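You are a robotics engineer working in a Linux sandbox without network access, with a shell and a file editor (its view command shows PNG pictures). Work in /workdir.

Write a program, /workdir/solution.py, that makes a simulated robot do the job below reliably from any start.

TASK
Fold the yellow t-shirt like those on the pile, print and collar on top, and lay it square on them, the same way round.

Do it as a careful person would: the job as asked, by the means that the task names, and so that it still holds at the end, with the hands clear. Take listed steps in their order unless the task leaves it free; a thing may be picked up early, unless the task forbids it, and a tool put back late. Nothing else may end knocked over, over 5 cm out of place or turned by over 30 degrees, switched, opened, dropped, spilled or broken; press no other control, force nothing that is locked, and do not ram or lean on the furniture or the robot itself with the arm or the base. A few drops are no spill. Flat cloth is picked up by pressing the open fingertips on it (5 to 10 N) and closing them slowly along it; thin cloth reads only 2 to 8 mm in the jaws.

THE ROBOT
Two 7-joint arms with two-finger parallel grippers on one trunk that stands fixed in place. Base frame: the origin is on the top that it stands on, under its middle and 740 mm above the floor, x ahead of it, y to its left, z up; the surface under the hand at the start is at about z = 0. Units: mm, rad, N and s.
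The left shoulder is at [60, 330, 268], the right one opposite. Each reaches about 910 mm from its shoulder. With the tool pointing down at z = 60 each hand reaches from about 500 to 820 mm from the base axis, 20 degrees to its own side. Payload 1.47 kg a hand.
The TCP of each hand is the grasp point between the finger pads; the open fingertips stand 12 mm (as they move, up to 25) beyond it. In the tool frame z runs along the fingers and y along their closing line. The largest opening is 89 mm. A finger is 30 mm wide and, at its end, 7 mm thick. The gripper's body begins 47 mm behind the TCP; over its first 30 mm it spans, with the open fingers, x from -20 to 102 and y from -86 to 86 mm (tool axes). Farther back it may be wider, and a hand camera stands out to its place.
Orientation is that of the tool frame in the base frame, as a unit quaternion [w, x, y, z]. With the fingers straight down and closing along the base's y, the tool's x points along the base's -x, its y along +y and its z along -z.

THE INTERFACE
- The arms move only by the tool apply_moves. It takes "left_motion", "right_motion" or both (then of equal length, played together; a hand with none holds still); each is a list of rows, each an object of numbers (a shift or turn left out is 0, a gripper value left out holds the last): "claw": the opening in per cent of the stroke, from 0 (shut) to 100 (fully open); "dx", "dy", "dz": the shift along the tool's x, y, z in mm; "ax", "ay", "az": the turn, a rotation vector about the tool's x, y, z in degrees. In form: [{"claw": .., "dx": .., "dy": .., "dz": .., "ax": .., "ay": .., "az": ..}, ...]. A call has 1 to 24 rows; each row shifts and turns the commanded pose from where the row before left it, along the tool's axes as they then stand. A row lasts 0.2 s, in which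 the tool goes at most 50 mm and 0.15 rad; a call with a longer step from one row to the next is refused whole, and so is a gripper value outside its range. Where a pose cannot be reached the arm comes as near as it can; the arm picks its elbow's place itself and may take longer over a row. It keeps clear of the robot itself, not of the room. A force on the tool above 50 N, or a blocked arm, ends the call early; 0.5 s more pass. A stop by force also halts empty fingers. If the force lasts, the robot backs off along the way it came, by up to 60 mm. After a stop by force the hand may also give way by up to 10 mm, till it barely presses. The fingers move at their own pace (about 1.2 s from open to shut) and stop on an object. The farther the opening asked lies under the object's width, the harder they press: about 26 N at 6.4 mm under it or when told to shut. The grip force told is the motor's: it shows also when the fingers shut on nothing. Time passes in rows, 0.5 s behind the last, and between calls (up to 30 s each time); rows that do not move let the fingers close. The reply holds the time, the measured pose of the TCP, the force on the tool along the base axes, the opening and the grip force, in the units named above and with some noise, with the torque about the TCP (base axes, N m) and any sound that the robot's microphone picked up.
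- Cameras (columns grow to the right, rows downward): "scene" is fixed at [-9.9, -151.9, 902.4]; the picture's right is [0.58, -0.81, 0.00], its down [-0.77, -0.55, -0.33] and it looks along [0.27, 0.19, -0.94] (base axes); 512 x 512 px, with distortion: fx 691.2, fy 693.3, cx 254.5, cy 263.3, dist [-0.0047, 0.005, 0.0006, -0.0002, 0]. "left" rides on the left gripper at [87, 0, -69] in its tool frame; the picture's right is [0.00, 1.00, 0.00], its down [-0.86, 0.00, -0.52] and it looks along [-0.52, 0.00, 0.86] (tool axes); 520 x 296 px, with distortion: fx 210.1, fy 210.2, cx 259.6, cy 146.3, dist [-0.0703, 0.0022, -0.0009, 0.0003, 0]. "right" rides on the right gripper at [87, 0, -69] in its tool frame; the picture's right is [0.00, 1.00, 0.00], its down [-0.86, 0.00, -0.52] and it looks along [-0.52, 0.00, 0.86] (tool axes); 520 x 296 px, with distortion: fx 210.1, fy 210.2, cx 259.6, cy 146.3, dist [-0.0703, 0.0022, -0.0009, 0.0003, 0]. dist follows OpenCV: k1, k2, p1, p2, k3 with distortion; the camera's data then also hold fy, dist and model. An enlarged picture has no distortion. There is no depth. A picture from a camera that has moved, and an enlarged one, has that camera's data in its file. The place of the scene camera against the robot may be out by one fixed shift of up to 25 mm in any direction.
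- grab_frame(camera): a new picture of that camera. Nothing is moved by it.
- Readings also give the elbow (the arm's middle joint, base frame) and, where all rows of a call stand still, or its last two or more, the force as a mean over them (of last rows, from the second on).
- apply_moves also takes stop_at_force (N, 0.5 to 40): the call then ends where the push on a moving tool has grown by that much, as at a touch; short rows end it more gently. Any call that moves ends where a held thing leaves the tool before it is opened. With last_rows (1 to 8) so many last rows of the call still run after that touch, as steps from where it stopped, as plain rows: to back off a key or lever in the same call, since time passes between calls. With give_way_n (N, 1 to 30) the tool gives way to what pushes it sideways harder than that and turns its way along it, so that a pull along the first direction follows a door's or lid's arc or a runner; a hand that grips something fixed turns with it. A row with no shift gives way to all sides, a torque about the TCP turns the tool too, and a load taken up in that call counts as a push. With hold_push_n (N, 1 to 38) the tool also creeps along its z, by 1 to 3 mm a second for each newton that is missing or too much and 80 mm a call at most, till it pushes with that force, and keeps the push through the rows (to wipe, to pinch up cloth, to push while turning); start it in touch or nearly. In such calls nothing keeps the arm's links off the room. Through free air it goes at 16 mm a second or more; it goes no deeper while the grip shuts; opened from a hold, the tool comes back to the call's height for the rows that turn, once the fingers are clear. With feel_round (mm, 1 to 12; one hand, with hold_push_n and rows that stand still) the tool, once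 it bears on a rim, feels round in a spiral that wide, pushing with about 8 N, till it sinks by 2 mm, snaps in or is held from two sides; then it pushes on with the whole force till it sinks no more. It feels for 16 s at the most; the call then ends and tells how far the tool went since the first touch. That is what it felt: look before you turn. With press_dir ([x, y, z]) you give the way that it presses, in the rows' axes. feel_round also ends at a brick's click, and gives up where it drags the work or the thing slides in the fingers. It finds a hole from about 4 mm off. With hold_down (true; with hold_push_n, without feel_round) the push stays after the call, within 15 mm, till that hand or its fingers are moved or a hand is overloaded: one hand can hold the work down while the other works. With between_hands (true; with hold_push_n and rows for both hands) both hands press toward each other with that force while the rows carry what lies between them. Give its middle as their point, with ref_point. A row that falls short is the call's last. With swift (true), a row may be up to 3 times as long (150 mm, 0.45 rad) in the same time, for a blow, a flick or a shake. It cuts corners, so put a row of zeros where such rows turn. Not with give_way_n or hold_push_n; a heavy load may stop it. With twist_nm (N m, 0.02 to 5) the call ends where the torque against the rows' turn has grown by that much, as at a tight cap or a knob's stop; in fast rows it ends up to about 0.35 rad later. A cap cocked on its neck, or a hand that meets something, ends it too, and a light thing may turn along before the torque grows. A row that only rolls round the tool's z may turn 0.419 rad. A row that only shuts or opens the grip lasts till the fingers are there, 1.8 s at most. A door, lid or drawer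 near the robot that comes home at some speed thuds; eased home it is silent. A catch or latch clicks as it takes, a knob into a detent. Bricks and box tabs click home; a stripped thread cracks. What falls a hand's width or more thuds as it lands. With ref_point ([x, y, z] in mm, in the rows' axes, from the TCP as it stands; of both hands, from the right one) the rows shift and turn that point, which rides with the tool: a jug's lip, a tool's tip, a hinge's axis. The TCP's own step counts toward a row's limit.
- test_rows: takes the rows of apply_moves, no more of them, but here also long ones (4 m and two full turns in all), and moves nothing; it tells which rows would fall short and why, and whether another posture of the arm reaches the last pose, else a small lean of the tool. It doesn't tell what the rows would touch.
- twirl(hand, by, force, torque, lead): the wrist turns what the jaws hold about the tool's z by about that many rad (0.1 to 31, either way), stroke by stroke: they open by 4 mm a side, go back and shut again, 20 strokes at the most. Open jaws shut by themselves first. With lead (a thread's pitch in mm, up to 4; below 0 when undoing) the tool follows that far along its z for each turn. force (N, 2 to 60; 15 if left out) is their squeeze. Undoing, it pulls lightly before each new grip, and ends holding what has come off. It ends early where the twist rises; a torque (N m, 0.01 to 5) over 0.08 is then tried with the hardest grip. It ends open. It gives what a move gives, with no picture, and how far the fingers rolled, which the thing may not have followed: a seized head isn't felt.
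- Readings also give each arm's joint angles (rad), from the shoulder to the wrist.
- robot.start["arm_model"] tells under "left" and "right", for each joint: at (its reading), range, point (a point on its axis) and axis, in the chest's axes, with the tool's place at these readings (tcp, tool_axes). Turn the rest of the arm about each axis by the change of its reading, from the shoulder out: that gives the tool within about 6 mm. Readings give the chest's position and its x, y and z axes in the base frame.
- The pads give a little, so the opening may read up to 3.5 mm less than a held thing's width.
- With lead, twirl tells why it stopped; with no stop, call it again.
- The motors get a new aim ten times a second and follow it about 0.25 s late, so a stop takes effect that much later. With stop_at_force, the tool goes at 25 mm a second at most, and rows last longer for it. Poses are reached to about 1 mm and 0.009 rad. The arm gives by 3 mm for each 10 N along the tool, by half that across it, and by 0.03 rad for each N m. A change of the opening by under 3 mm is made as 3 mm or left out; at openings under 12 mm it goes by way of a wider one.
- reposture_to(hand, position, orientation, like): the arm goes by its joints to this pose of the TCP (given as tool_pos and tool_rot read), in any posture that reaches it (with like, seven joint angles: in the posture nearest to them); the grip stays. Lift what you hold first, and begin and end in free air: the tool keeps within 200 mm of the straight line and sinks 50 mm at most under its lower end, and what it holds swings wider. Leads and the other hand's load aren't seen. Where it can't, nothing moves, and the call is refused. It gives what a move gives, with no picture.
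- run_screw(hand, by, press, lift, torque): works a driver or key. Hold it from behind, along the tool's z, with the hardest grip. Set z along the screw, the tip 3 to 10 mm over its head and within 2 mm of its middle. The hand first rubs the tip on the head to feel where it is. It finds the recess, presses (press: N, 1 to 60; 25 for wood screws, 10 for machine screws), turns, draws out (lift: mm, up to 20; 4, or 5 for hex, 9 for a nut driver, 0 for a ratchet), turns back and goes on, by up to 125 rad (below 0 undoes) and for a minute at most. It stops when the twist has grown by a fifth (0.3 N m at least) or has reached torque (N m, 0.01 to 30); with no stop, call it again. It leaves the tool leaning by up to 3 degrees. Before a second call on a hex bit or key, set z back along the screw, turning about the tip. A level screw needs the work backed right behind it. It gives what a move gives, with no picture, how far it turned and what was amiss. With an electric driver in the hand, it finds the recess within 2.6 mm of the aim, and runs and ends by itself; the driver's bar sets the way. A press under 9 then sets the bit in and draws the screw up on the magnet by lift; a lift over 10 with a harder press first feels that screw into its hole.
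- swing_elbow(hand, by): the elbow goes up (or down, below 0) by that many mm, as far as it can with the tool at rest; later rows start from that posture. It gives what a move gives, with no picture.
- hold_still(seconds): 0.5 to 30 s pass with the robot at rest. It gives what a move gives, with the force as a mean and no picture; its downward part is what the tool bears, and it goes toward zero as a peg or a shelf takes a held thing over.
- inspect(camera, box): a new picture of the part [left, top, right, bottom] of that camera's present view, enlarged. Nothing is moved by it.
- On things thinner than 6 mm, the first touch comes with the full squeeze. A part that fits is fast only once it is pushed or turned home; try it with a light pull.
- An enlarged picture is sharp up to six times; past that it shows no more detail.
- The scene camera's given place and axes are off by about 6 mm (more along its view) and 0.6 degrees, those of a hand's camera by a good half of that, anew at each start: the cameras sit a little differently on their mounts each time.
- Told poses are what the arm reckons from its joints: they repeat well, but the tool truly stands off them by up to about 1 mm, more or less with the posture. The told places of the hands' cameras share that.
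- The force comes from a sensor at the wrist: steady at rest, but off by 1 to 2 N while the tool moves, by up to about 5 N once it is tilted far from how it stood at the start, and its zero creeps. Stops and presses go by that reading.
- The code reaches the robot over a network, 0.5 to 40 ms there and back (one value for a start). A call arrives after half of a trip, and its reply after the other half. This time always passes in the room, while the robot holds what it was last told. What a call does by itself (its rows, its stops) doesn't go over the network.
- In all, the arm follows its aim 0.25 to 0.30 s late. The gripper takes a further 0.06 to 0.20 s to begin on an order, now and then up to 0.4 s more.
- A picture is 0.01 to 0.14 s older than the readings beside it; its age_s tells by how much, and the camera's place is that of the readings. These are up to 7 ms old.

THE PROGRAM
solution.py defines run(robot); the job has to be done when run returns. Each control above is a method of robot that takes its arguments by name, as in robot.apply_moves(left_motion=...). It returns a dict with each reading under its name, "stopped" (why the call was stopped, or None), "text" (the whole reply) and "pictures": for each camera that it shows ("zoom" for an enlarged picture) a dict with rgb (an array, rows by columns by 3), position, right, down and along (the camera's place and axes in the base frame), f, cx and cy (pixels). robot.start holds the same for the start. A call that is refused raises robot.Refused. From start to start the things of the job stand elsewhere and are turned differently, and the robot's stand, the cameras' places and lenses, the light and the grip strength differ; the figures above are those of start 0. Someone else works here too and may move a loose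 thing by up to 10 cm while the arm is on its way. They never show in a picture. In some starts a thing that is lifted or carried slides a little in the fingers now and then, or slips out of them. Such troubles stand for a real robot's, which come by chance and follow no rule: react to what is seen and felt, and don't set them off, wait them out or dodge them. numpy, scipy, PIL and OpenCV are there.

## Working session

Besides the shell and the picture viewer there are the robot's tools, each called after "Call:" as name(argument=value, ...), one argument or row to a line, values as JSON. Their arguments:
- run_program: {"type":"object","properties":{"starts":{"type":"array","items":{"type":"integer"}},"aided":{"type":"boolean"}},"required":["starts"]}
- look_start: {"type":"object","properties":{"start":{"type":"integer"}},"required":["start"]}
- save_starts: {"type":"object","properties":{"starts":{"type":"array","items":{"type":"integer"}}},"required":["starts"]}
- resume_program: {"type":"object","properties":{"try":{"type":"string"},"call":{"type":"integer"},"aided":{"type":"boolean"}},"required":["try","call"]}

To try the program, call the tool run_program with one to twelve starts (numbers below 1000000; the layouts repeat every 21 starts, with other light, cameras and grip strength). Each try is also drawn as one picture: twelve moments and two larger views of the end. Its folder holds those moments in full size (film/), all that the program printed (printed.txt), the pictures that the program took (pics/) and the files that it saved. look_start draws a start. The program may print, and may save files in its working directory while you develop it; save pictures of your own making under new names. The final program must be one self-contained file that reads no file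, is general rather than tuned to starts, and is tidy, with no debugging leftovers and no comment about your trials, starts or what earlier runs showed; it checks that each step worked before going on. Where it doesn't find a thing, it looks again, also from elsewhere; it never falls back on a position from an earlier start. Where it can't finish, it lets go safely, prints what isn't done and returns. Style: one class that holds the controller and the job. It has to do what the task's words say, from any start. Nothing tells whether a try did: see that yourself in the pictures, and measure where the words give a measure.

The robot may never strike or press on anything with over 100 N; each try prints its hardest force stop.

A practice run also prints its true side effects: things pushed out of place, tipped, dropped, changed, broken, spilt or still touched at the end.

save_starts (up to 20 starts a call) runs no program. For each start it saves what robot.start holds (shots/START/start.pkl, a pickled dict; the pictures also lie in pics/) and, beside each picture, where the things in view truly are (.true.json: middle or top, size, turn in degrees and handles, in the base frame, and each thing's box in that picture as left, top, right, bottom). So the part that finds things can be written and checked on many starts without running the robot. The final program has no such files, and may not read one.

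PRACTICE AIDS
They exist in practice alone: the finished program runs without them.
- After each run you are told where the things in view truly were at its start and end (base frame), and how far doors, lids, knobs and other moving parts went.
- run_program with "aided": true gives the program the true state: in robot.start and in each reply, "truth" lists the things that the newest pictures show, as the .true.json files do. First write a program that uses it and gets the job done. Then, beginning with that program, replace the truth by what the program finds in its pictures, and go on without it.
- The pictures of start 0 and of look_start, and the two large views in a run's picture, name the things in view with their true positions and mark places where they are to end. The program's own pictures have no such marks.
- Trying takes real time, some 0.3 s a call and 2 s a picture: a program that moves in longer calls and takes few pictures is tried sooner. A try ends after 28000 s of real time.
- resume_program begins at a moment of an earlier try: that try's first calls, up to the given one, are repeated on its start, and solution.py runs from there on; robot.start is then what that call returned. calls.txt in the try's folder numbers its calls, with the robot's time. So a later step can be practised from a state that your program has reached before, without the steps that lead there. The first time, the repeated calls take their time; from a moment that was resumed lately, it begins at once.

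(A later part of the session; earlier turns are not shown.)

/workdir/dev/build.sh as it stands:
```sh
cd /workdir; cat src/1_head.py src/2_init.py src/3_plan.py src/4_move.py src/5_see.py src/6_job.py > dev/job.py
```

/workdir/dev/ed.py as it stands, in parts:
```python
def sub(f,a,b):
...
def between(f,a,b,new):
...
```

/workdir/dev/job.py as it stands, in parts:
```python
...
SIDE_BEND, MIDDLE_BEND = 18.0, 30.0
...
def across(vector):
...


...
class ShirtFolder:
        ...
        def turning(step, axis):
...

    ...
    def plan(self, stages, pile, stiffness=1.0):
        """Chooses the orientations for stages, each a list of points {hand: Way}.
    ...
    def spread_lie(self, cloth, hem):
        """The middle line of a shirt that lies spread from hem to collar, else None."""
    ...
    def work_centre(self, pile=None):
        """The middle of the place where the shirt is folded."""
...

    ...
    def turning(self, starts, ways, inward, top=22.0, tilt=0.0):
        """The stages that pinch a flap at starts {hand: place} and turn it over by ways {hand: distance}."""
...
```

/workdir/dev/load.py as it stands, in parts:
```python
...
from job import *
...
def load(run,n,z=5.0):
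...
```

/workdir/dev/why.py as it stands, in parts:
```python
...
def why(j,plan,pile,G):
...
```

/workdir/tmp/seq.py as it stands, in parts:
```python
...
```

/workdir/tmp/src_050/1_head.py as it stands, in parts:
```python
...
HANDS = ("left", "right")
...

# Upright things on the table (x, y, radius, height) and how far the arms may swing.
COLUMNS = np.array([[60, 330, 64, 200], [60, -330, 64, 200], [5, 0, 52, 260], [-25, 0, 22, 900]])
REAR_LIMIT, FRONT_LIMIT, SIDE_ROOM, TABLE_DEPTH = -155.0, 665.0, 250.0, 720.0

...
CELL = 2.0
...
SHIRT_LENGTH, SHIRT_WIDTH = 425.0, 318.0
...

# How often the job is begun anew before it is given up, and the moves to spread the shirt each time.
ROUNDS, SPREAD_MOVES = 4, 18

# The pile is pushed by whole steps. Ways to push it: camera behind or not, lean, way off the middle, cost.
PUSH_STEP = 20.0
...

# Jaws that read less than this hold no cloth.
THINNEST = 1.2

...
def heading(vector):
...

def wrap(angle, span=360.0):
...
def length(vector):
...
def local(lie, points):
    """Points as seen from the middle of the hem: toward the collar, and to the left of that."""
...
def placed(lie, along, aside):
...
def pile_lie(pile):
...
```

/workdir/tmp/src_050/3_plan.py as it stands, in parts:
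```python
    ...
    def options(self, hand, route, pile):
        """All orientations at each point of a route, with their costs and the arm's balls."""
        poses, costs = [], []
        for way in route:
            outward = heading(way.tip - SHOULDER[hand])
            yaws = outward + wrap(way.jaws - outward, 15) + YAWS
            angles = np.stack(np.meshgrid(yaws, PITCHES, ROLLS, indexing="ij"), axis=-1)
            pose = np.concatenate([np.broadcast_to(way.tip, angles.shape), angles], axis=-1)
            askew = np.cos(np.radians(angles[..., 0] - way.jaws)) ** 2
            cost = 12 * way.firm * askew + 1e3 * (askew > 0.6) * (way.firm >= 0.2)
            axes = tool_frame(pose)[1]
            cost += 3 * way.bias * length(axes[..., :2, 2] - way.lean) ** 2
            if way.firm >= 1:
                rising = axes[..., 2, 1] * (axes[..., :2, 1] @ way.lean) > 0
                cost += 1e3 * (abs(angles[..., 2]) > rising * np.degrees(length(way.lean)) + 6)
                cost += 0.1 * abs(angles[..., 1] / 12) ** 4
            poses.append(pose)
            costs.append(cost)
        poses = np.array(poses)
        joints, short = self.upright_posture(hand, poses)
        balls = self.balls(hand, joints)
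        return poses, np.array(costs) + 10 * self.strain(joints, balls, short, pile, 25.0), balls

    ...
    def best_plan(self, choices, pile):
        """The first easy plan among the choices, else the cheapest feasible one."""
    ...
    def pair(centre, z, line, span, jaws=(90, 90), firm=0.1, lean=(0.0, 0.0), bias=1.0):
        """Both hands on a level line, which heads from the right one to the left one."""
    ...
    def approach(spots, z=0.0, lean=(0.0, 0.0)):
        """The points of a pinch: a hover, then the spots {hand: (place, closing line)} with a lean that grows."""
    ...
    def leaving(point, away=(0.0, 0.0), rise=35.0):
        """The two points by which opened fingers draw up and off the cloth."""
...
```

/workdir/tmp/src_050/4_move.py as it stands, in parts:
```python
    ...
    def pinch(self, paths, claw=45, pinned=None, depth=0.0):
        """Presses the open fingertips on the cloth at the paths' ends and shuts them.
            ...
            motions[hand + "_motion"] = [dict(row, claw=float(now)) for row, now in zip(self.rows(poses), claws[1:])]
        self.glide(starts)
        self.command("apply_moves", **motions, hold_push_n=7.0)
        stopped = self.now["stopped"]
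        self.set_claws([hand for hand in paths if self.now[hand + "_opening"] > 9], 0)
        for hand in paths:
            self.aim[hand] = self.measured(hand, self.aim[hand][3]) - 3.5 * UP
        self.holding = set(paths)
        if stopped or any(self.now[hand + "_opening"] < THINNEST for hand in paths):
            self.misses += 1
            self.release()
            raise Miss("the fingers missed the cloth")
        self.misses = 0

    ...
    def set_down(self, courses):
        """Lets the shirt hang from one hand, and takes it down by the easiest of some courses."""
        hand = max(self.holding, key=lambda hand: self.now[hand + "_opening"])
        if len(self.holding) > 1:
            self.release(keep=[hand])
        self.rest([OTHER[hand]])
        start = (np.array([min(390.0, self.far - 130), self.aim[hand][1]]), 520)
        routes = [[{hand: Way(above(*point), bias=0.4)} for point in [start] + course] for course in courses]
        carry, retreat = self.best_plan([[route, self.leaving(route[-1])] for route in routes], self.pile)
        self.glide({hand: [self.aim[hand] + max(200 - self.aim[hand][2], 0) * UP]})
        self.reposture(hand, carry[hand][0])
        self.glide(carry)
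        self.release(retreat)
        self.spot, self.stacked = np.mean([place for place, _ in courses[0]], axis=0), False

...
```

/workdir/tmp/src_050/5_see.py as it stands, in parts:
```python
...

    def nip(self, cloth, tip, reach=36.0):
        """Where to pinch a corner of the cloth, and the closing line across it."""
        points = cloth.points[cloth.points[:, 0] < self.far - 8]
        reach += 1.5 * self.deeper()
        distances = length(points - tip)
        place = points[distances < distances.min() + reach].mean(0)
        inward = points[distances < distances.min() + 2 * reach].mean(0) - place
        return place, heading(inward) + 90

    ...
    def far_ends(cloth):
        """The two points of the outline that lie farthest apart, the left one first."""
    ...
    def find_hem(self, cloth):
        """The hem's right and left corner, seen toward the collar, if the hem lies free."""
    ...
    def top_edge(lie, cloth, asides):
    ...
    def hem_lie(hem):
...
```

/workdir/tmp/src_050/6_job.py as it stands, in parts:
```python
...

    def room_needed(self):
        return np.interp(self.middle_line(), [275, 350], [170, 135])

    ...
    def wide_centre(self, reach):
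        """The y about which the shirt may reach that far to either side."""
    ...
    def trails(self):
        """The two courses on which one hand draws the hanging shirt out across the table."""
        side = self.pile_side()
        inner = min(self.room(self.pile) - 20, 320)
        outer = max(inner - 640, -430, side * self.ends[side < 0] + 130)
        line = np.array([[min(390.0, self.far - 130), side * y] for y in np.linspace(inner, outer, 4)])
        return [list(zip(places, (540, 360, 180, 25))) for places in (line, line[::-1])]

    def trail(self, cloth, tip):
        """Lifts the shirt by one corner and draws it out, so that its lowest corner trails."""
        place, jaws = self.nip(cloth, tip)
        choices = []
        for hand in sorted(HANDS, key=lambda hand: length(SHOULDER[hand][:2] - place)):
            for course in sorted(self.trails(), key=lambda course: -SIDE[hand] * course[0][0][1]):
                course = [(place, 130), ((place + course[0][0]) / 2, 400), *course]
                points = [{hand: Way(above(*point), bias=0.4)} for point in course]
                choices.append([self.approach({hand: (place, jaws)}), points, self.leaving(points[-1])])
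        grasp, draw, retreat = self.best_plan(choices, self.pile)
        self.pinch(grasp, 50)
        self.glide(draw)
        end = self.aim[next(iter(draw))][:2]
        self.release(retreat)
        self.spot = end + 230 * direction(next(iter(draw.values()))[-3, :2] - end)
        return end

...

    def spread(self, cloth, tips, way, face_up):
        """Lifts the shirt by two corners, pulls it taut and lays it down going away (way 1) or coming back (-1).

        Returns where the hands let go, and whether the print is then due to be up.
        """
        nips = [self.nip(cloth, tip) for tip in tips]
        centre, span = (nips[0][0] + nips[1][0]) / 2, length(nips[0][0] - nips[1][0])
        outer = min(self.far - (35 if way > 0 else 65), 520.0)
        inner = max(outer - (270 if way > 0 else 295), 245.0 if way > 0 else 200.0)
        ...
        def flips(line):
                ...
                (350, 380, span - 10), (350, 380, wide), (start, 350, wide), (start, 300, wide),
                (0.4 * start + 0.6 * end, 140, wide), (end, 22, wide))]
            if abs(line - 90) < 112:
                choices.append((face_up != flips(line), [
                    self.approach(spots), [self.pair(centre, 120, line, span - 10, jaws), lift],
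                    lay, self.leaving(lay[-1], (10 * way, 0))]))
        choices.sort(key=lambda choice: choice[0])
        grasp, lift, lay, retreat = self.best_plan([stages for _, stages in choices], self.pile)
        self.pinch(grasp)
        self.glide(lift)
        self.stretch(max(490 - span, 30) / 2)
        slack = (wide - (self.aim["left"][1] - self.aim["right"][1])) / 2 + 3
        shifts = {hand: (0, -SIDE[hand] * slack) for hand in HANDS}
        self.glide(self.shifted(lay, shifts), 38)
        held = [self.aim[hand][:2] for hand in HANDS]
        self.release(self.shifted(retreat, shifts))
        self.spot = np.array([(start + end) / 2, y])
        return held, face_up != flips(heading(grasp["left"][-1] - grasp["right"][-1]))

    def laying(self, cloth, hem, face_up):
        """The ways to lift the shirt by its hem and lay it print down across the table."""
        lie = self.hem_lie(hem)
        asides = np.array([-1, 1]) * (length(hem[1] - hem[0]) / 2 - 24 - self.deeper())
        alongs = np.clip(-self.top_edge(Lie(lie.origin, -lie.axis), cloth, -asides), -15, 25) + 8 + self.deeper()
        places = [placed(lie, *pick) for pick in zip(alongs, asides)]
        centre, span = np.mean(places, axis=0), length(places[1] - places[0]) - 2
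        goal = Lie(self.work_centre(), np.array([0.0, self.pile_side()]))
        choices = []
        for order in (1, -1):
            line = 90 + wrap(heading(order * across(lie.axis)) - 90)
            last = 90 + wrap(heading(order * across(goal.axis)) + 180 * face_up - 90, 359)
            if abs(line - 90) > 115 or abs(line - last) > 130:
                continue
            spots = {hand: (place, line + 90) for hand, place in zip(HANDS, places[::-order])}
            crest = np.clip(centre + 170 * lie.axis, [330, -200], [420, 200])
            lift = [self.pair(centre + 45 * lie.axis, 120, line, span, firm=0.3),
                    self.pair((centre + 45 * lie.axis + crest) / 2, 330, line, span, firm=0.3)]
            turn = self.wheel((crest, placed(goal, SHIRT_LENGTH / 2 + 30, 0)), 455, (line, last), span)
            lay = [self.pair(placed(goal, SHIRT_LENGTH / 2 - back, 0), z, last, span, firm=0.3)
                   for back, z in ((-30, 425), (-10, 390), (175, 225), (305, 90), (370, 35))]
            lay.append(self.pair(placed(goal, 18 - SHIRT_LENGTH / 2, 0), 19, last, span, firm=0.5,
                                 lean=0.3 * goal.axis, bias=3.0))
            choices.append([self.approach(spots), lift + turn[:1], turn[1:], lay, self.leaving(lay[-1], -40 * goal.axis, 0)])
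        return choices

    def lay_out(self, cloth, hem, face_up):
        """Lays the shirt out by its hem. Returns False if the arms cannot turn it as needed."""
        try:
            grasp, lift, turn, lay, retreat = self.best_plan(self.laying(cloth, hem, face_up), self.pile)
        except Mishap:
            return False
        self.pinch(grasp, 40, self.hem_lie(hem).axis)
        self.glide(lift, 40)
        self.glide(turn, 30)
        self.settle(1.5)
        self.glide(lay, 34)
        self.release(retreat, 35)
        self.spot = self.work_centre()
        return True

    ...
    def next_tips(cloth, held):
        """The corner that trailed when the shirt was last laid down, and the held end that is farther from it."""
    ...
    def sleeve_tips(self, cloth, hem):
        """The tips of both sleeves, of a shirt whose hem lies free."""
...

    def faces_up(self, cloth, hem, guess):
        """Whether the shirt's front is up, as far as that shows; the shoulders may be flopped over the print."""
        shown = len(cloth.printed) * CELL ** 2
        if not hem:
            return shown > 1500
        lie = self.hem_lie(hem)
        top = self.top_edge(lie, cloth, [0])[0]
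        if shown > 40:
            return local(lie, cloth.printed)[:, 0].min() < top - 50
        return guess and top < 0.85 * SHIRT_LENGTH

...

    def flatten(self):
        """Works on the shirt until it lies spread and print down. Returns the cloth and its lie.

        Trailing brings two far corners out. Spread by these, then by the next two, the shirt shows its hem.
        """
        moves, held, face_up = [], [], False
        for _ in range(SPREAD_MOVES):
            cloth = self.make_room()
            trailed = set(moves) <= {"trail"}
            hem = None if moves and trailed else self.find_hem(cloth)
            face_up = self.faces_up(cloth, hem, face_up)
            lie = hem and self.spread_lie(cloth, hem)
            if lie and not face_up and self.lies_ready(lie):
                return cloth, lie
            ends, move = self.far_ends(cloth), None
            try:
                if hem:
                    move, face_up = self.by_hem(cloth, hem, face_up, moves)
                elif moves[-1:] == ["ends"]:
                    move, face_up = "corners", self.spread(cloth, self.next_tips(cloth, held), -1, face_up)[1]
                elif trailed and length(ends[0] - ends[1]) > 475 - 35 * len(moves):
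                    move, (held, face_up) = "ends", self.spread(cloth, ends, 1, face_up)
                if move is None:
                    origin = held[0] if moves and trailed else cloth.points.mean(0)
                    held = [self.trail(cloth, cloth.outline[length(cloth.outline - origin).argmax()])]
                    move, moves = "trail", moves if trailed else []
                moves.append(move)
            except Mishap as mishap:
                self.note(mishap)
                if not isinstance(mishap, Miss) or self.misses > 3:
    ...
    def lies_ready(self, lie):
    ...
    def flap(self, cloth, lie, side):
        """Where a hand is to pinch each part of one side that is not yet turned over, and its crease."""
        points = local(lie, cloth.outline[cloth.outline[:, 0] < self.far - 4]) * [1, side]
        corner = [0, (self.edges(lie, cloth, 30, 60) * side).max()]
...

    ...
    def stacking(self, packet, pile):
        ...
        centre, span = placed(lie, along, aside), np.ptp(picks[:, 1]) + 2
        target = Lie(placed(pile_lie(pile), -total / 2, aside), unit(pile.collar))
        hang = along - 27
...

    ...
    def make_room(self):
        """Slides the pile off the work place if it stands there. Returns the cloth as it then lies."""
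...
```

View /workdir/tmp/a.png

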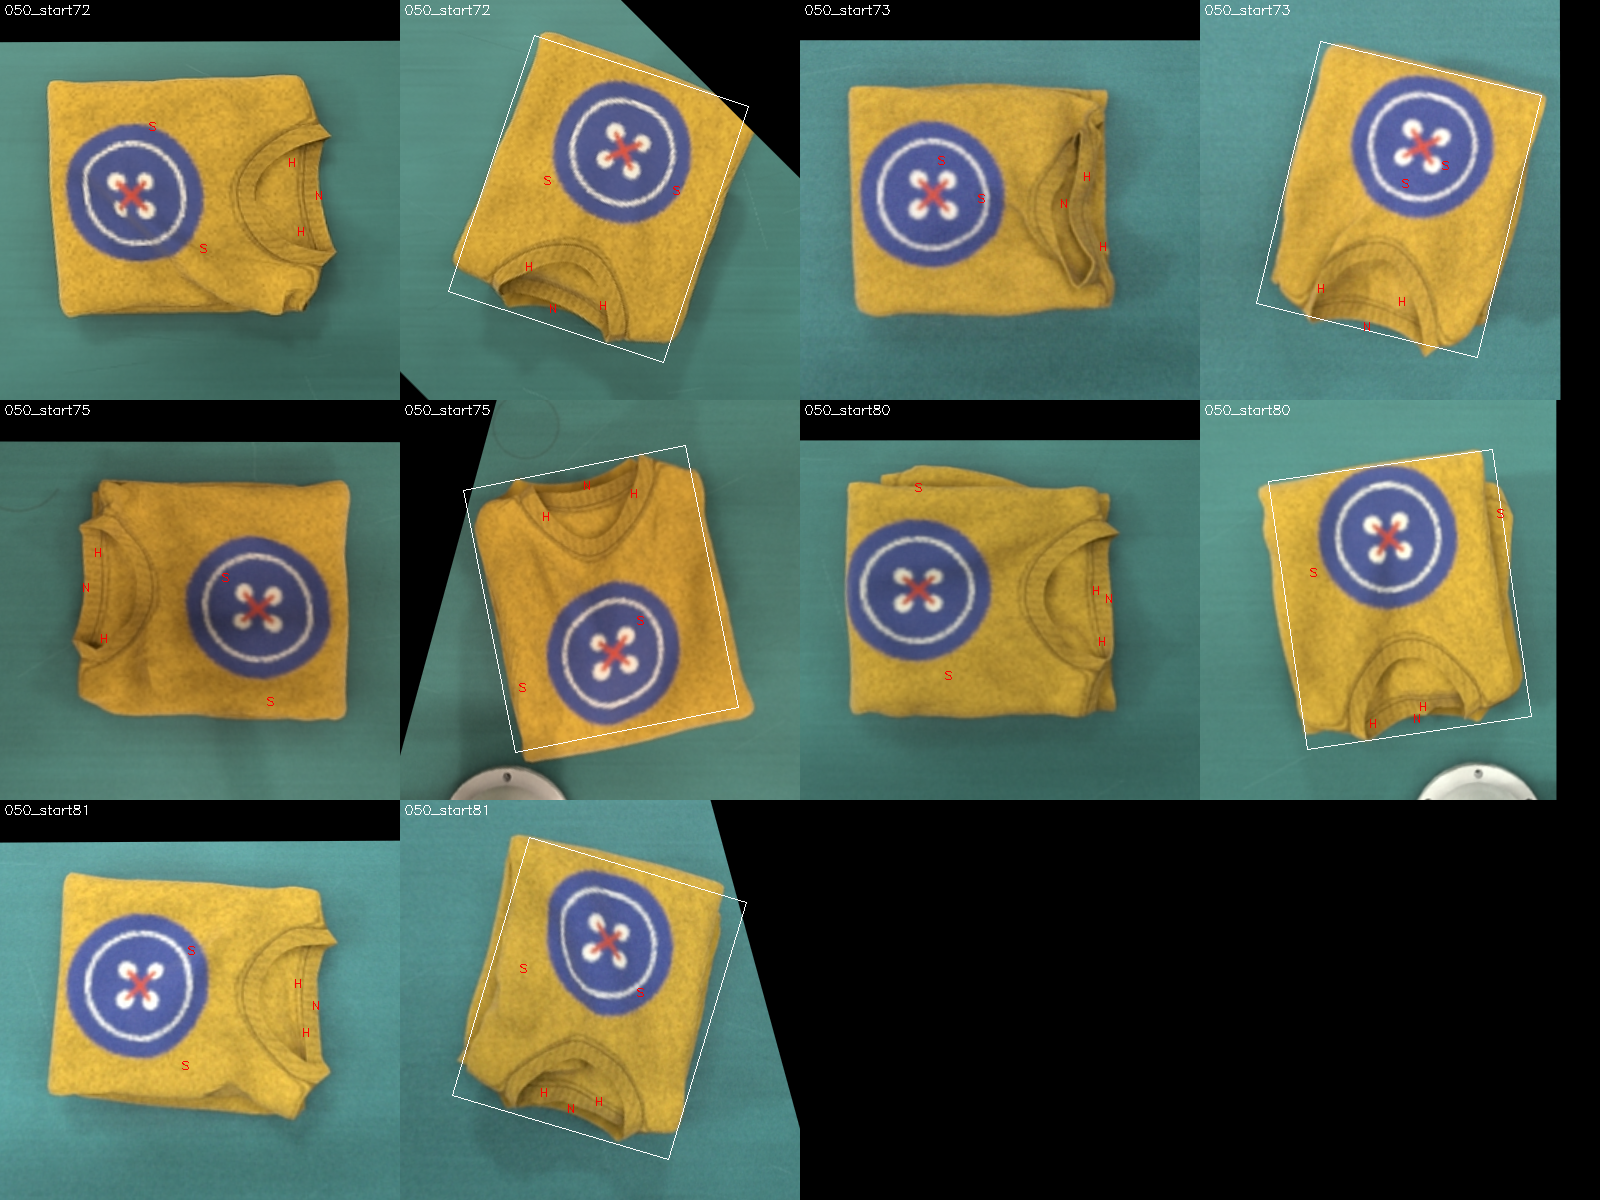

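```bash
cd /workdir && python tmp/seq.py 042 046 047 | cut -c1-260; grep -h "grip" runs/04[2-9]*/log.txt runs/05*/log.txt | grep -oE "[0-9]+\.[0-9]" | sort -n | awk '$1<2.6' | uniq -c | tr '\n' ';'
```

```text
/042_start0 35@34 T 64@46 T 54@59 S+(464) 89@74 S-(440) 96p@89 L 139@105 F
/042_start1 34@29 A D 27@46 !MISHAP_a_hand_fell_sho
042_start10 34@34 34@46 T 61@58 S+(473) 102@73 L 144@91 F
042_start13 35@32 T 54@47 S+(466) 92@62 L 137@78 F
042_start15 35@32 T 51@44 S+(457) 70@59 S-(409) 72@74 S+(390) 76@89 S-(431) 86p@104 T 58@117 T 52p@130 S+(461) 61p@145 S-(397) 88p@160 L !MISHAP_the_shirt_would
042_start19 36@32 36@42 T 48@55 T 51@68 S+(471) 80p@83 S-(380) 114p@98 L 110@117 T 49@129 S+(480) 98@144 L !the_cloth_slipped_out D 52@163 T 55@177 T !MISHAP_the_shirt_would
/042_start2 35@32 T 65@44 T 55@56 S+(480) 104@71 S-(480) 124@86 L 133@103 F
/042_start3 34@33 T 51@46 T 63p@59 S+(480) 80p@74 S-(390) 115p@90 L 110@110 S-(372) 104@125 L 129@142 F
/042_start5 34@32 34@42 T 67@55 T 54p@68 S+(480) 82p@83 S-(411) 115p@98 L 123@117 S-(374) 120@132 L 137@151 F
/042_start6 34@32 T 64@44 T 60@56 S+(480) 101@71 S-(480) 129@86 L 139@103 F
/042_start8 34@32 34@42 34@52 T 45@65 S+(467) 103@80 L 135p@97 L S-(438) 108@112 L 134@133 F
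/042_start9 34@32 T 55@45 S+(480) 93p@62 S-(448) 123p@77 L 143@96 F
046_start21 34@34 T 66@46 T 50p@59 S+(480) 72p@75 S-(402) 118p@90 L 134@107 F
046_start22 36@29 A 35@41 A 35@53 A D 25@70 !MISHAP_an_arm_has_no_f
046_start23 34@33 T 65@45 T 51@57 S+(480) 103@72 S-(473) 124@87 L 133@104 F
046_start26 34@32 34@42 T 63p@56 T 55p@69 S+(471) 74p@84 S-(395) 85@99 L 123p@115 L S-(345) 97@130 L 134@149 F
046_start27 34@32 T 58@44 T 69@57 S+(480) 77@72 S-(413) 72@87 S+(361) 113p@102 S-(397) 97p@117 T 70@131 S+(467) 91p@148 S-(402) 132p@163 L !MISHAP_the_shirt_would
046_start29 35@32 35@42 T 52@55 S+(476) 100@70 L 136p@87 L S-(480) 116@106 L 135@125 F
046_start30 34@33 T 67@46 T 55@58 S+(480) 97@75 S-(458) 124@90 L 132@107 F
046_start33 35@35 T 61@48 S+(472) 86@63 S-(466) 104@78 L 98@96 T 51@109 S+(475) 96p@124 S-(451) 131p@139 L 137@157 F
046_start34 34@32 T 61@48 S+(463) 89@63 L 135@81 F
046_start36 34@32 T 47@46 T 45@58 S+(480) 70@73 S-(480) 101@88 L 132@107 F
046_start37 34@33 T 59@45 T 54@58 S+(480) 91@73 L 120p@89 L S-(424) 106@107 L 135@127 F
046_start41 34@34 A D 25@50 25@63 T 39@75 T 54@87 S+(470) 74@102 S-(434) 65@117 S+(243) 88p@133 S-(480) 83@148 T 65@162 S+(489) 96p@177 S-(480)
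047_start42 35@34 T 64@46 T 51p@59 S+(480) 78@74 L S-(481) 101p@89 S+ !an_arm_has_no_free_way 101p@98 T 62@111 S+(477) 85p@128 S-(479) 115p@143 L 141@164 F
047_start43 34@30 A D 27@45 27@80 T 42@94 T 42@107 T 52@120 S+(480) 101p@135 S-(480) 122p@150 L 137@168 F
047_start44 33@32 T 61@46 T 54@58 S+(480) 94@73 S-(480) 122@88 L 131@105 F
047_start46 34@32 T 51@46 T 51@59 S+(462) 84@74 S-(396) 103@89 L S-(219) !an_arm_has_no_room D 43@109 T 41@122 T 54@135 S+(480) 82p@150 S-(443) 128p@165 L 142@185 F
047_start47 35@32 35@45 35@55 T 48@68 T 56p@81 S+(480) 85p@96 S-(411) 129p@111 L 121@131 S-(322) 114@147 L 120@165 S- !the_cloth_slipped_out D 47@185 T 52@198 S+(480)
047_start48 34@32 T 56@44 T 57@57 S+(411) 78p@72 S-(450) 84p@87 S+(336) 105p@102 S-(463) 71p@117 T 48@131 S+(480) 100p@146 S-(480) 116p@161 L 131@180 F
047_start50 35@32 35@42 T 48@55 S+(476) 106@72 L 132p@88 L S-(388) 109@104 L 139@123 F
047_start55 34@32 T 55@48 S+(451) 94@63 L 143@79 F
047_start57 34@32 T 52@44 S+(469) 67@59 S-(337) 57@74 S+(281) 53@90 S-(373) 61@105 T 52@117 T 57@131 S+(480) 68@146 S-(400) 100@161 L 123@183 S-(340)
047_start58 35@35 T 52@47 T 51p@60 S+(480) 99p@77 S-(469) 127p@92 L 138@111 F
047_start61 34@33 34@43 T 54@58 S+(474) 80@73 L 137@93 F
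047_start62 34@34 34@46 34@58 34@70 T 61@82 S+(474) 103@97 L 143@115 F
      1 1.2;      1 1.5;      1 1.7;      2 1.9;      5 2.0;      1 2.1;      3 2.2;      2 2.3;     10 2.4;      5 2.5;
```

```bash
cd /workdir && cat > tmp/faces.py <<'E'
import sys,re; sys.path.insert(0,'/workdir/dev')
from load import *
for d in sorted(glob.glob('/workdir/runs/04[267]_*')+glob.glob('/workdir/runs/05*')):
    L=open(d+'/log.txt').read(); run=d.split('/')[-1]
    for m in re.finditer(r'c(\d+)\] > lay_out .*(True|False)',L):
        try: j,c,t=load(run,int(m.group(1)))
        except Exception as e: continue
        hem=j.find_hem(c)
        if not hem or not t: continue
        lie=j.hem_lie(hem); H=np.array(t['own_corners'])[:2,:2]; h=local(lie,H)
        print(run,m.group(1),'said',m.group(2),'sign',int(np.sign(h[0,1]-h[1,1])),'hem',h.round().astype(int).tolist(),'top',j.top_edge(lie,c,[0]).round(),'shown',len(c.printed)*4,'min',local(lie,c.printed)[:,0].min().round() if len(c.printed) else None,'neck',local(lie,np.array(t['neck'][:2])).round(),t['neck'][2])
E
python tmp/faces.py
```

```text
042_start0 89 said True sign 1 hem [[0, 140], [-5, -119]] top [433.] shown 2528 min 219.0 neck [417.  -6.] 21.0
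042_start10 73 said True sign 1 hem [[19, 141], [0, -155]] top [296.] shown 0 min None neck [182. -22.] 7.0
042_start13 62 said True sign 1 hem [[15, 136], [-1, -150]] top [268.] shown 0 min None neck [205.  -9.] 7.0
042_start15 160 said True sign 1 hem [[4, 133], [2, -116]] top [374.] shown 2088 min 221.0 neck [380. -48.] 2.0
042_start19 98 said True sign 1 hem [[36, 83], [11, -145]] top [332.] shown 5052 min 164.0 neck [319.  42.] 2.0
042_start19 144 said False sign 1 hem [[32, 155], [11, -140]] top [281.] shown 0 min None neck [191.   6.] 7.0
042_start2 86 said False sign -1 hem [[2, -142], [-2, 152]] top [353.] shown 0 min None neck [289.  -4.] 2.0
042_start3 90 said True sign 1 hem [[18, 105], [12, -161]] top [335.] shown 5584 min 178.0 neck [319. 117.] 2.0
042_start3 125 said False sign -1 hem [[12, -149], [-3, 144]] top [336.] shown 0 min None neck [291. -31.] 2.0
042_start5 98 said True sign 1 hem [[14, 104], [0, -152]] top [353.] shown 4880 min 198.0 neck [339.  84.] 2.0
042_start5 132 said False sign -1 hem [[-1, -149], [-2, 159]] top [365.] shown 0 min None neck [367. -10.] 2.0
042_start6 86 said False sign -1 hem [[1, -144], [-1, 148]] top [370.] shown 0 min None neck [369.  -6.] 2.0
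042_start8 80 said True sign -1 hem [[25, -150], [1, 145]] top [308.] shown 0 min None neck [216.  20.] 2.0
042_start8 97 said True sign 1 hem [[18, 152], [2, -142]] top [419.] shown 6272 min 240.0 neck [419. -16.] 2.0
042_start8 112 said False sign -1 hem [[11, -162], [2, 153]] top [314.] shown 0 min None neck [233.  11.] 6.0
042_start9 77 said True sign 1 hem [[-4, 154], [-11, -155]] top [360.] shown 3628 min 219.0 neck [361.  -4.] 2.0
046_start21 90 said True sign 1 hem [[1, 166], [-4, -150]] top [414.] shown 4848 min 228.0 neck [411.  37.] 2.0
046_start23 87 said False sign -1 hem [[29, -138], [0, 154]] top [373.] shown 0 min None neck [376.  -2.] 2.0
046_start26 99 said True sign -1 hem [[1, -135], [0, 139]] top [336.] shown 0 min None neck [357. -74.] 29.0
046_start26 115 said True sign 1 hem [[20, 130], [-6, -141]] top [415.] shown 5920 min 243.0 neck [398. -12.] 8.0
046_start26 130 said False sign -1 hem [[11, -142], [-4, 151]] top [314.] shown 472 min 303.0 neck [215.  44.] 7.0
046_start27 163 said True sign 1 hem [[-3, 142], [-4, -133]] top [397.] shown 5100 min 206.0 neck [397.  19.] 2.0
046_start29 70 said True sign -1 hem [[3, -147], [2, 146]] top [294.] shown 0 min None neck [186.  11.] 2.0
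046_start29 87 said True sign 1 hem [[16, 146], [6, -144]] top [419.] shown 6068 min 240.0 neck [418.  -8.] 2.0
046_start29 106 said False sign -1 hem [[6, -163], [0, 154]] top [324.] shown 0 min None neck [239.   7.] 6.0
046_start30 90 said False sign -1 hem [[13, -148], [-4, 144]] top [373.] shown 0 min None neck [373. -23.] 2.0
046_start33 78 said False sign -1 hem [[12, -143], [-4, 160]] top [306.] shown 0 min None neck [223.  -1.] 2.0
046_start33 139 said True sign 1 hem [[-3, 150], [-1, -156]] top [379.] shown 4544 min 224.0 neck [381.  -9.] 2.0
046_start34 63 said True sign 1 hem [[5, 147], [10, -151]] top [266.] shown 0 min None neck [174. -11.] 6.0
046_start36 88 said False sign -1 hem [[30, -144], [15, 148]] top [317.] shown 0 min None neck [309. -13.] 2.0
046_start37 73 said True sign -1 hem [[0, -124], [-9, 154]] top [353.] shown 520 min 250.0 neck [396. -37.] 20.0
046_start37 89 said True sign 1 hem [[8, 133], [37, -117]] top [413.] shown 5100 min 228.0 neck [414.  -3.] 4.0
046_start37 107 said False sign -1 hem [[12, -150], [17, 136]] top [324.] shown 0 min None neck [236.  43.] 6.0
047_start42 74 said False sign 1 hem [[3, 127], [1, -161]] top [219.] shown 580 min 225.0 neck [292. 179.] 2.0
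047_start42 143 said True sign 1 hem [[4, 147], [8, -121]] top [331.] shown 6664 min 219.0 neck [264.   8.] 2.0
047_start43 150 said True sign 1 hem [[4, 154], [-3, -151]] top [355.] shown 6364 min 224.0 neck [296.  -5.] 2.0
047_start44 88 said False sign -1 hem [[-1, -140], [-6, 151]] top [358.] shown 0 min None neck [362.  -2.] 2.0
047_start46 89 said False sign -1 hem [[13, -132], [-7, 148]] top [411.] shown 0 min None neck [396. -35.] 5.0
047_start46 165 said True sign 1 hem [[-1, 147], [18, -152]] top [376.] shown 4784 min 217.0 neck [378.  12.] 2.0
047_start47 111 said True sign 1 hem [[34, 109], [-1, -155]] top [395.] shown 5020 min 209.0 neck [381.  51.] 2.0
047_start47 147 said False sign -1 hem [[72, -132], [0, 163]] top [344.] shown 0 min None neck [338. -94.] 2.0
047_start48 161 said True sign 1 hem [[1, 139], [11, -137]] top [343.] shown 7252 min 218.0 neck [293.   9.] 2.0
047_start50 72 said True sign -1 hem [[15, -159], [25, 122]] top [309.] shown 0 min None neck [212.  19.] 2.0
047_start50 88 said True sign 1 hem [[20, 150], [42, -121]] top [422.] shown 5460 min 247.0 neck [424.  -5.] 2.0
047_start50 104 said False sign -1 hem [[2, -159], [8, 142]] top [311.] shown 0 min None neck [228.  -1.] 6.0
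047_start55 63 said True sign 1 hem [[19, 141], [-1, -151]] top [281.] shown 0 min None neck [204. -13.] 6.0
047_start57 161 said False sign -1 hem [[15, -154], [40, 117]] top [318.] shown 0 min None neck [312.  37.] 2.0
047_start58 92 said True sign 1 hem [[-2, 135], [-1, -144]] top [365.] shown 4452 min 221.0 neck [365.   1.] 2.0
047_start61 73 said True sign 1 hem [[17, 137], [9, -150]] top [234.] shown 0 min None neck [127. -24.] 6.0
047_start62 97 said True sign 1 hem [[11, 150], [1, -149]] top [301.] shown 0 min None neck [186. -19.] 6.0
050_start64 136 said True sign 1 hem [[-14, 148], [-5, -134]] top [422.] shown 4812 min 231.0 neck [418.  35.] 2.0
050_start64 152 said False sign -1 hem [[109, -103], [-3, 175]] top [300.] shown 0 min None neck [ 240. -118.] 17.0
050_start66 118 said True sign -1 hem [[3, -149], [13, 154]] top [316.] shown 0 min None neck [226.  10.] 6.0
050_start66 135 said True sign 1 hem [[11, 145], [22, -152]] top [426.] shown 5860 min 244.0 neck [427.  12.] 2.0
050_start66 151 said False sign -1 hem [[12, -158], [3, 155]] top [305.] shown 296 min 304.0 neck [210.  14.] 6.0
050_start72 88 said False sign -1 hem [[5, -155], [-5, 156]] top [340.] shown 0 min None neck [272.  -6.] 2.0
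050_start73 73 said True sign 1 hem [[15, 157], [1, -148]] top [298.] shown 0 min None neck [181. -10.] 6.0
050_start74 90 said True sign -1 hem [[10, 141], [272, 180]] top [299.] shown 416 min 130.0 neck [180. -49.] 6.0
050_start74 122 said False sign 1 hem [[-1, 160], [-1, -162]] top [271.] shown 4376 min 225.0 neck [196.  -7.] 2.0
050_start74 141 said True sign 1 hem [[4, 162], [-1, -157]] top [421.] shown 6376 min 229.0 neck [423. -12.] 2.0
050_start74 157 said False sign -1 hem [[29, -155], [19, 152]] top [322.] shown 0 min None neck [239.  -7.] 6.0
050_start75 79 said False sign -1 hem [[6, -145], [-9, 157]] top [320.] shown 0 min None neck [235.   0.] 2.0
050_start77 87 said False sign -1 hem [[17, -128], [10, 160]] top [306.] shown 0 min None neck [254.   6.] 2.0
050_start78 100 said True sign 1 hem [[-6, 153], [2, -132]] top [267.] shown 5484 min 178.0 neck [239. -12.] 2.0
050_start80 89 said True sign 1 hem [[2, 150], [-3, -158]] top [326.] shown 5876 min 222.0 neck [275.  -6.] 2.0
050_start81 128 said False sign -1 hem [[1, -156], [-3, 159]] top [330.] shown 0 min None neck [265.  -8.] 2.0
```

```bash
cd /workdir && grep -v "true \[" runs/050_start78/log.txt | cut -c1-200 | sed -n 36,48p; cat dev/why.py; cat > tmp/near.py <<'E'
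import sys,re; sys.path.insert(0,'/workdir/dev')
from load import *
import job
from why import why
j,c,t=load('050_start78',119); hem=j.find_hem(c); lie=j.spread_lie(c,hem); print(lie,j.work_centre(),t['own_corners'])
j,c,t=load('050_start78',135)
for side in (1,-1):
    flap=j.flap(c,lie,side)
    if not flap: continue
    print(flap); inward=-side*across(lie.axis)
    for dx in (0,10,20,30,45):
        f={h:(p+[dx*(h=='left'),0],cr) for h,(p,cr) in flap.items()}
        starts = {hand: place - 6 * inward for hand, (place, _) in f.items()}
        picks = {hand: local(lie, start + 17 * inward) * [1, side] for hand, start in starts.items()}
        ways = {hand: max(2 * (picks[hand][1] - crease) - SIDE_BEND - 20, 35) + 17 for hand, (_, crease) in f.items()}
        p=j.plan(j.turning(starts,ways,inward),j.pile); print(dx,starts,p.cost,p.strain)
        print(why(j,p._replace(paths={h:np.vstack([q[h] for q in p.paths]) for h in p.paths[0]}),j.pile,vars(job)))
E
python tmp/near.py
```

```text
[1686s t=193 c100] > pinch 40 [-1. -0.] plans 7/0.02
[1738s t=207 c105]   grip [3.6, 4.8]
[2082s t=229 c114] > see_shirt
[2108s t=234 c119]   area 139440 print 0
[2109s t=234 c119] > fold_side Lie(origin=array([ 285.7, -217.3]), axis=array([-0.,  1.])) -1
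[2109s t=234 c119] > pinch 40 [-1. -0.] plans 6/0.02
[2168s t=246 c124]   grip [3.2, 4.0]
[2275s t=249 c126] crease right [ 12.3 128.9] 105.16179720455966 85.93985419422566
[2280s t=249 c127] crease left [346.5 160.3] 120.00211928788107 90.93985419422566
[2380s t=253 c130] > see_shirt
[2390s t=260 c135]   area 102440 print 0
[2390s t=260 c135] > fold_side Lie(origin=array([ 285.7, -217.3]), axis=array([-0.,  1.])) 1
[2391s t=260 c135] MISHAP the arms cannot reach plans 39/1.01 34/1.01
import numpy as np
def why(j,plan,pile,G):
    RADII=G['RADII']; out=[]
    dense=j.subdivide(plan.paths,60); B={}
    for h,poses in dense.items():
        Q,S=j.upright_posture(h,poses); b=B[h]=j.balls(h,Q); st=j.strain(Q,b,S,pile); k=st.argmax()
        out.append(f"{h} strain {st[k]:.2f} at {poses[k].astype(int)} q {Q[k].round(2)} short {S[k]:.0f} rear {(b[k,:,0]-RADII).min():.0f} front {(b[k,:,0]+RADII).max():.0f}")
    if len(B)==2:
        g=np.linalg.norm(B['left'][:,:,None]-B['right'][:,None],axis=-1)-RADII[:,None]-RADII; k=np.unravel_index(g.argmin(),g.shape); out.append(f"gap {g.min():.0f} {list(map(int,k))} {dense['left'][k[0]].astype(int)} {dense['right'][k[0]].astype(int)}")
    return '\n   '.join(out)
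Lie(origin=array([ 285.7, -217.3]), axis=array([-0.,  1.])) [285.   0.] [[438.0, -209.0, 16.0], [154.0, -206.0, 16.0], [47.0, 101.0, 6.0], [487.0, 122.0, -33.0]]
{'right': (array([ 154.6, -201.6]), np.float64(85.93985419422566)), 'left': (array([60. , 96.6]), np.float64(90.93985419422566))}
0 {'right': array([ 148.6, -201.8]), 'left': array([54. , 96.3])} 33.89703080966127 1.0068364577014997
right strain 0.13 at [ 150 -201    3   92   21    4] q [ 1.1 -0.3  0.   3.  -0.1  0.8 -0.4] short 0 rear -46 front 222
   left strain 1.01 at [53 96  0 62  0  0] q [-1.6 -0.3 -0.   3.1  0.   0.4 -2.7] short 0 rear -37 front 159
   gap 87 [0, 13, 17] [ 53  96 110  92   0  24] [ 190 -140  110   92   12    0]
10 {'right': array([ 148.6, -201.8]), 'left': array([64. , 96.3])} 29.47610809330569 0.9290359083021856
right strain 0.13 at [ 150 -201    3   92   21    4] q [ 1.1 -0.3  0.   3.  -0.1  0.8 -0.4] short 0 rear -46 front 222
   left strain 0.93 at [63 96  0 77  0  0] q [-1.6 -0.3 -0.   3.1  0.   0.4 -2.9] short 0 rear -39 front 157
   gap 82 [0, 10, 10] [ 63  96 110  77   0  12] [ 190 -140  110   92   12    0]
20 {'right': array([ 148.6, -201.8]), 'left': array([74. , 96.3])} 23.60761334404457 0.6397557809627427
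right strain 0.13 at [ 150 -201    3   92   21    4] q [ 1.1 -0.3  0.   3.  -0.1  0.8 -0.4] short 0 rear -46 front 222
   left strain 0.64 at [73 96  0 77  0  0] q [-1.5 -0.3 -0.   3.1  0.   0.4 -2.9] short 0 rear -40 front 156
   gap 78 [0, 10, 10] [ 73  96 110  77   0  12] [ 190 -140  110   92   12    0]
30 {'right': array([ 148.6, -201.8]), 'left': array([84. , 96.3])} 20.542635137173875 0.49490699244451547
right strain 0.13 at [ 150 -201    3   92   21    4] q [ 1.1 -0.3  0.   3.  -0.1  0.8 -0.4] short 0 rear -46 front 222
   left strain 0.49 at [83 96  0 77  0  0] q [-1.5 -0.3 -0.   3.1  0.   0.4 -2.8] short 0 rear -42 front 154
   gap 89 [0, 13, 17] [ 83  96 110  92   0  12] [ 190 -140  110   92   12    0]
45 {'right': array([ 148.6, -201.8]), 'left': array([99. , 96.3])} 17.177070112078194 0.3528419587048205
right strain 0.13 at [ 150 -201    3   92   21    4] q [ 1.1 -0.3  0.   3.  -0.1  0.8 -0.4] short 0 rear -46 front 222
   left strain 0.35 at [ 98  96   0 -72  12   0] q [-1.4 -0.1 -0.   2.9 -0.   0.6 -0.1] short 0 rear -35 front 169
   gap 31 [4, 17, 17] [ 98  96  27 -80  12  -6] [ 159 -186   27   92   18    6]
```

```bash
cd /workdir && python - <<'E'
import sys; sys.path.insert(0,'dev')
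from ed import *
# reachable band
sub('5_see.py','''    def nip(self, cloth, tip, reach=36.0):
        """Where to pinch a corner of the cloth, and the closing line across it."""
        points = cloth.points[cloth.points[:, 0] < self.far - 8]
''','''    def in_reach(self, points):
        """Those of the points that lie on the table and clear of the robot's trunk."""
        return points[(points[:, 0] > NEAREST) & (points[:, 0] < self.far - 6)]

    def nip(self, cloth, tip, reach=36.0):
        """Where to pinch a corner of the cloth, and the closing line across it."""
        points = self.in_reach(cloth.points)
''')
sub('6_job.py','points = local(lie, cloth.outline[cloth.outline[:, 0] < self.far - 4]) * [1, side]','points = local(lie, self.in_reach(cloth.points)) * [1, side]')
sub('1_head.py','''# Upright things on the table (x, y, radius, height) and how far the arms may swing.''','''# Upright things on the table (x, y, radius, height), how far the arms may swing, and the least x of a pinch.''')
sub('1_head.py','REAR_LIMIT, FRONT_LIMIT, SIDE_ROOM, TABLE_DEPTH = -155.0, 665.0, 250.0, 720.0','REAR_LIMIT, FRONT_LIMIT, SIDE_ROOM, TABLE_DEPTH, NEAREST = -155.0, 665.0, 250.0, 720.0, 76.0')
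# face rule
between('6_job.py','    def faces_up(','    def flatten(','''    def faces_up(self, cloth, hem):
        """Whether the shirt's front is up, also if its shoulders are flopped over.

        A short shirt shows its print at the fold if it lies front down, and hides it if it lies front up.
        """
        lie = self.hem_lie(hem)
        top = self.top_edge(lie, cloth, [0])[0]
        if len(cloth.printed) * CELL ** 2 > 40:
            return local(lie, cloth.printed)[:, 0].min() < top - 35
        return top < 0.713 * SHIRT_LENGTH

    def by_hem(self, cloth, hem, moves):
        """Lays the shirt out by its free hem, or else smooths it by the sleeves. Returns the move, if it made one."""
        whole = local(self.hem_lie(hem), cloth.points)[:, 0].max() > 0.96 * SHIRT_LENGTH
        taut = length(hem[0] - hem[1]) > 0.86 * SHIRT_WIDTH
        repeated = moves[-1 - whole:] == ["lay"] * (1 + whole)
        if taut and not repeated and self.lay_out(cloth, hem):
            return "lay"
        if moves.count("sleeves") > 1:
            return None
        self.spread(cloth, self.sleeve_tips(cloth, hem))
        return "sleeves"

''')
between('6_job.py','        moves, held, face_up = [], [], False','                if move is None:','''        moves, held = [], []
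        while self.now["t"] < PATIENCE:
            cloth = self.make_room()
            trailed = set(moves) <= {"trail"}
            hem = None if moves and trailed else self.find_hem(cloth)
            lie = hem and self.spread_lie(cloth, hem)
            if lie and self.lies_ready(lie) and not self.faces_up(cloth, hem):
                return cloth, lie
            ends, move = self.far_ends(cloth), None
            try:
                if hem:
                    move = self.by_hem(cloth, hem, moves)
                elif moves[-1:] == ["ends"]:
                    move, held = "corners", self.spread(cloth, self.next_tips(cloth, held))
                elif trailed and length(ends[0] - ends[1]) > 475 - 35 * min(len(moves), 4):
                    move, held = "ends", self.spread(cloth, ends, outward=self.far > 545)
''')
between('6_job.py','    def spread(','        self.pinch(grasp)\n','''    def spread(self, cloth, tips, outward=False):
        """Lifts the shirt by two corners, pulls it taut and lays it down. Returns where the hands let go.

        They lay it coming back, or going outward, which takes a deep table.
        """
        nips = [self.nip(cloth, tip) for tip in tips]
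        centre, span = (nips[0][0] + nips[1][0]) / 2, length(nips[0][0] - nips[1][0])
        outer = min(self.far - 65, 520.0)
        start, end = (outer - 270, outer) if outward else (outer, max(outer - 295, 200.0))
        y, wide = self.wide_centre(245), max(span, 480.0)
        choices = []
        for spots in (dict(zip(HANDS, nips)), dict(zip(HANDS, nips[::-1]))):
            line = 90 + wrap(heading(spots["left"][0] - spots["right"][0]) - 90)
            jaws = [spots[hand][1] - line for hand in HANDS]
            lift, *lay = [self.pair(np.array([x, y]), z, 90, width, jaws, 0.02, bias=0.4) for x, z, width in (
                (350, 380, span - 10), (350, 380, wide), (start, 350, wide), (start, 300, wide),
                (0.4 * start + 0.6 * end, 140, wide), (end, 22, wide))]
            if abs(line - 90) < 112:
                choices.append([self.approach(spots), [self.pair(centre, 120, line, span - 10, jaws), lift],
                                lay, self.leaving(lay[-1], (10 * np.sign(end - start), 0))])
        grasp, lift, lay, retreat = self.best_plan(choices, self.pile)
''')
sub('6_job.py','''        return held, face_up != flips(heading(grasp["left"][-1] - grasp["right"][-1]))''','''        return held''')
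sub('6_job.py','def laying(self, cloth, hem, face_up):','def laying(self, cloth, hem):')
sub('6_job.py','''        choices = []
        for order in (1, -1):
            line = 90 + wrap(heading(order * across(lie.axis)) - 90)
            last = 90 + wrap(heading(order * across(goal.axis)) + 180 * face_up - 90, 359)''','''        flip, choices = 180 * self.faces_up(cloth, hem), []
        for order in (1, -1):
            line = 90 + wrap(heading(order * across(lie.axis)) - 90)
            last = 90 + wrap(heading(order * across(goal.axis)) + flip - 90, 359)''')
sub('6_job.py','def lay_out(self, cloth, hem, face_up):','def lay_out(self, cloth, hem):')
sub('6_job.py','self.laying(cloth, hem, face_up)','self.laying(cloth, hem)')
between('1_head.py','# How often the job is begun anew','# The pile is pushed','''# How often the job is begun anew, and the time (s) after which the shirt is spread no more.
ROUNDS, PATIENCE = 6, 1300.0

''')
# trailing line
sub('6_job.py','''    def room_needed(self):''','''    def trail_line(self):
        return min(390.0, self.far - 160)

    def room_needed(self):''')
sub('6_job.py','[[min(390.0, self.far - 130), side * y]','[[self.trail_line(), side * y]')
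sub('4_move.py','np.array([min(390.0, self.far - 130), self.aim[hand][1]])','np.array([self.trail_line(), self.aim[hand][1]])')
# grips
sub('1_head.py','''# Jaws that read less than this hold no cloth.
THINNEST = 1.2''','''# Jaws that read less than this hold no cloth; and what they read at least on a sound hold.
THINNEST, SOUND_HOLD = 0.9, 1.6''')
sub('4_move.py','''if stopped or any(self.now[hand + "_opening"] < THINNEST for hand in paths):''','''if stopped or any(self.now[hand + "_opening"] < SOUND_HOLD for hand in paths):''')
sub('6_job.py','placed(pile_lie(pile), -total / 2, aside)','placed(pile_lie(pile), 7 - total / 2, aside)')
sub('3_plan.py','cost += 0.1 * abs(angles[..., 1] / 12) ** 4','cost += 0.25 * abs(angles[..., 1] / 12) ** 4')
E
bash dev/build.sh; cat dev/offline.py | sed -n 1,40p | cut -c1-260; grep -n "reach=\|self.nip(" dev/job.py
```

```text
import sys,time; sys.path.insert(0,'/workdir/dev')
import job
from job import *
from cam import load
np.set_printoptions(precision=2,suppress=True,linewidth=170)
A=lambda *a:np.array(a,float)
LAY={0:(680,-900,600,265,-425,-96),1:(675,-620,880,204,-80,-104),2:(565,-510,990,221,534,91),3:(565,-715,780,318,348,111),4:(565,-790,685,351,310,89),5:(560,-800,700,326,253,120),6:(565,-480,1010,218,549,61),7:(565,-700,800,326,321,91),8:(665,-585,890,259,-148
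class Off(ShirtFolder):
    def __init__(s,k=4):
        s.cells = ORIGIN + CELL * np.moveaxis(np.indices(GRID), 0, -1)
        f,a,b,x,y,t=LAY[k]; s.far=f; s.ends=(a,b); s.pile=Pile(A(x,y),wrap(t+90),213,180,53); s.home=None; s.stacked=False; s.misses=0; s.barred=set(); s.mounts={}; s.holding=set(); s.aim={h:s.rest_pose(h) for h in HANDS}; s.log=[]
    def plan(s,st,pile,*a):
        p=super().plan(st,pile,*a); s.log.append((p,pile)); return p
    def pinch(s,paths,claw=45,pinned=None,depth=0):
        s.tilt=''
        if depth:
            for hand,path in paths.items():
                level = path[-1] - path[-1, 5] * ROLL; sign=np.sign(tool_frame(level)[1][:2, 1] @ pinned); tilts = np.arange(0.0, 21.0, 2.0)
                joints, short = s.upright_posture(hand, level - np.outer(tilts, sign * ROLL)); ok=tilts[s.strain(joints, s.balls(hand, joints), short, None) < BEARABLE]
                s.tilt+=f' {hand[0]}{level[:5].astype(int).tolist()}t{ok.min(initial=99):.0f}-{ok.max(initial=-1):.0f}'.replace(', ',',')
    def peek(s): pass
    def settle(s,t): pass
    def hover(s,*a): pass
    def glide(s,p,*a,**k):
        for h in p: s.aim[h]=np.array(p[h][-1])
    def release(s,*a): pass
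    def command(s,*a,**k): pass
    def stretch(s,m): pass
    def check_pile(s): pass
    def shove(s,p,n):
        a=s.pile.centre; super().shove(p,n); print('   shove',a.round(),s.pile.centre.round(),p.hand,p.pose[3:5].round())
    def crease_seen(s,*a): pass
    def report(s,tag,verbose=.45):
        from why import why
        out=f"{tag}:"+','.join(f"{p.cost:.0f}/{p.strain:.2f}" for p,_ in s.log[-4:])
        if s.log and min(p.strain for p,_ in s.log)>verbose:
            p,pile=min(s.log,key=lambda a:a[0].strain); p=p._replace(paths={h:np.vstack([q[h] for q in p.paths]) for h in p.paths[0]})
            out+='\n   '+why(s,p,pile,vars(job))+'\n  '
        out+=getattr(s,'tilt',''); s.tilt=''
        s.log=[]; return out
928:    def nip(self, cloth, tip, reach=36.0):
1045:        place, jaws = self.nip(cloth, tip)
1072:        nips = [self.nip(cloth, tip) for tip in tips]
1244:        return {hand: (self.nip(cloth, placed(lie, along, side * aside), 34)[0], self.pile.width / 2 + wider)
```

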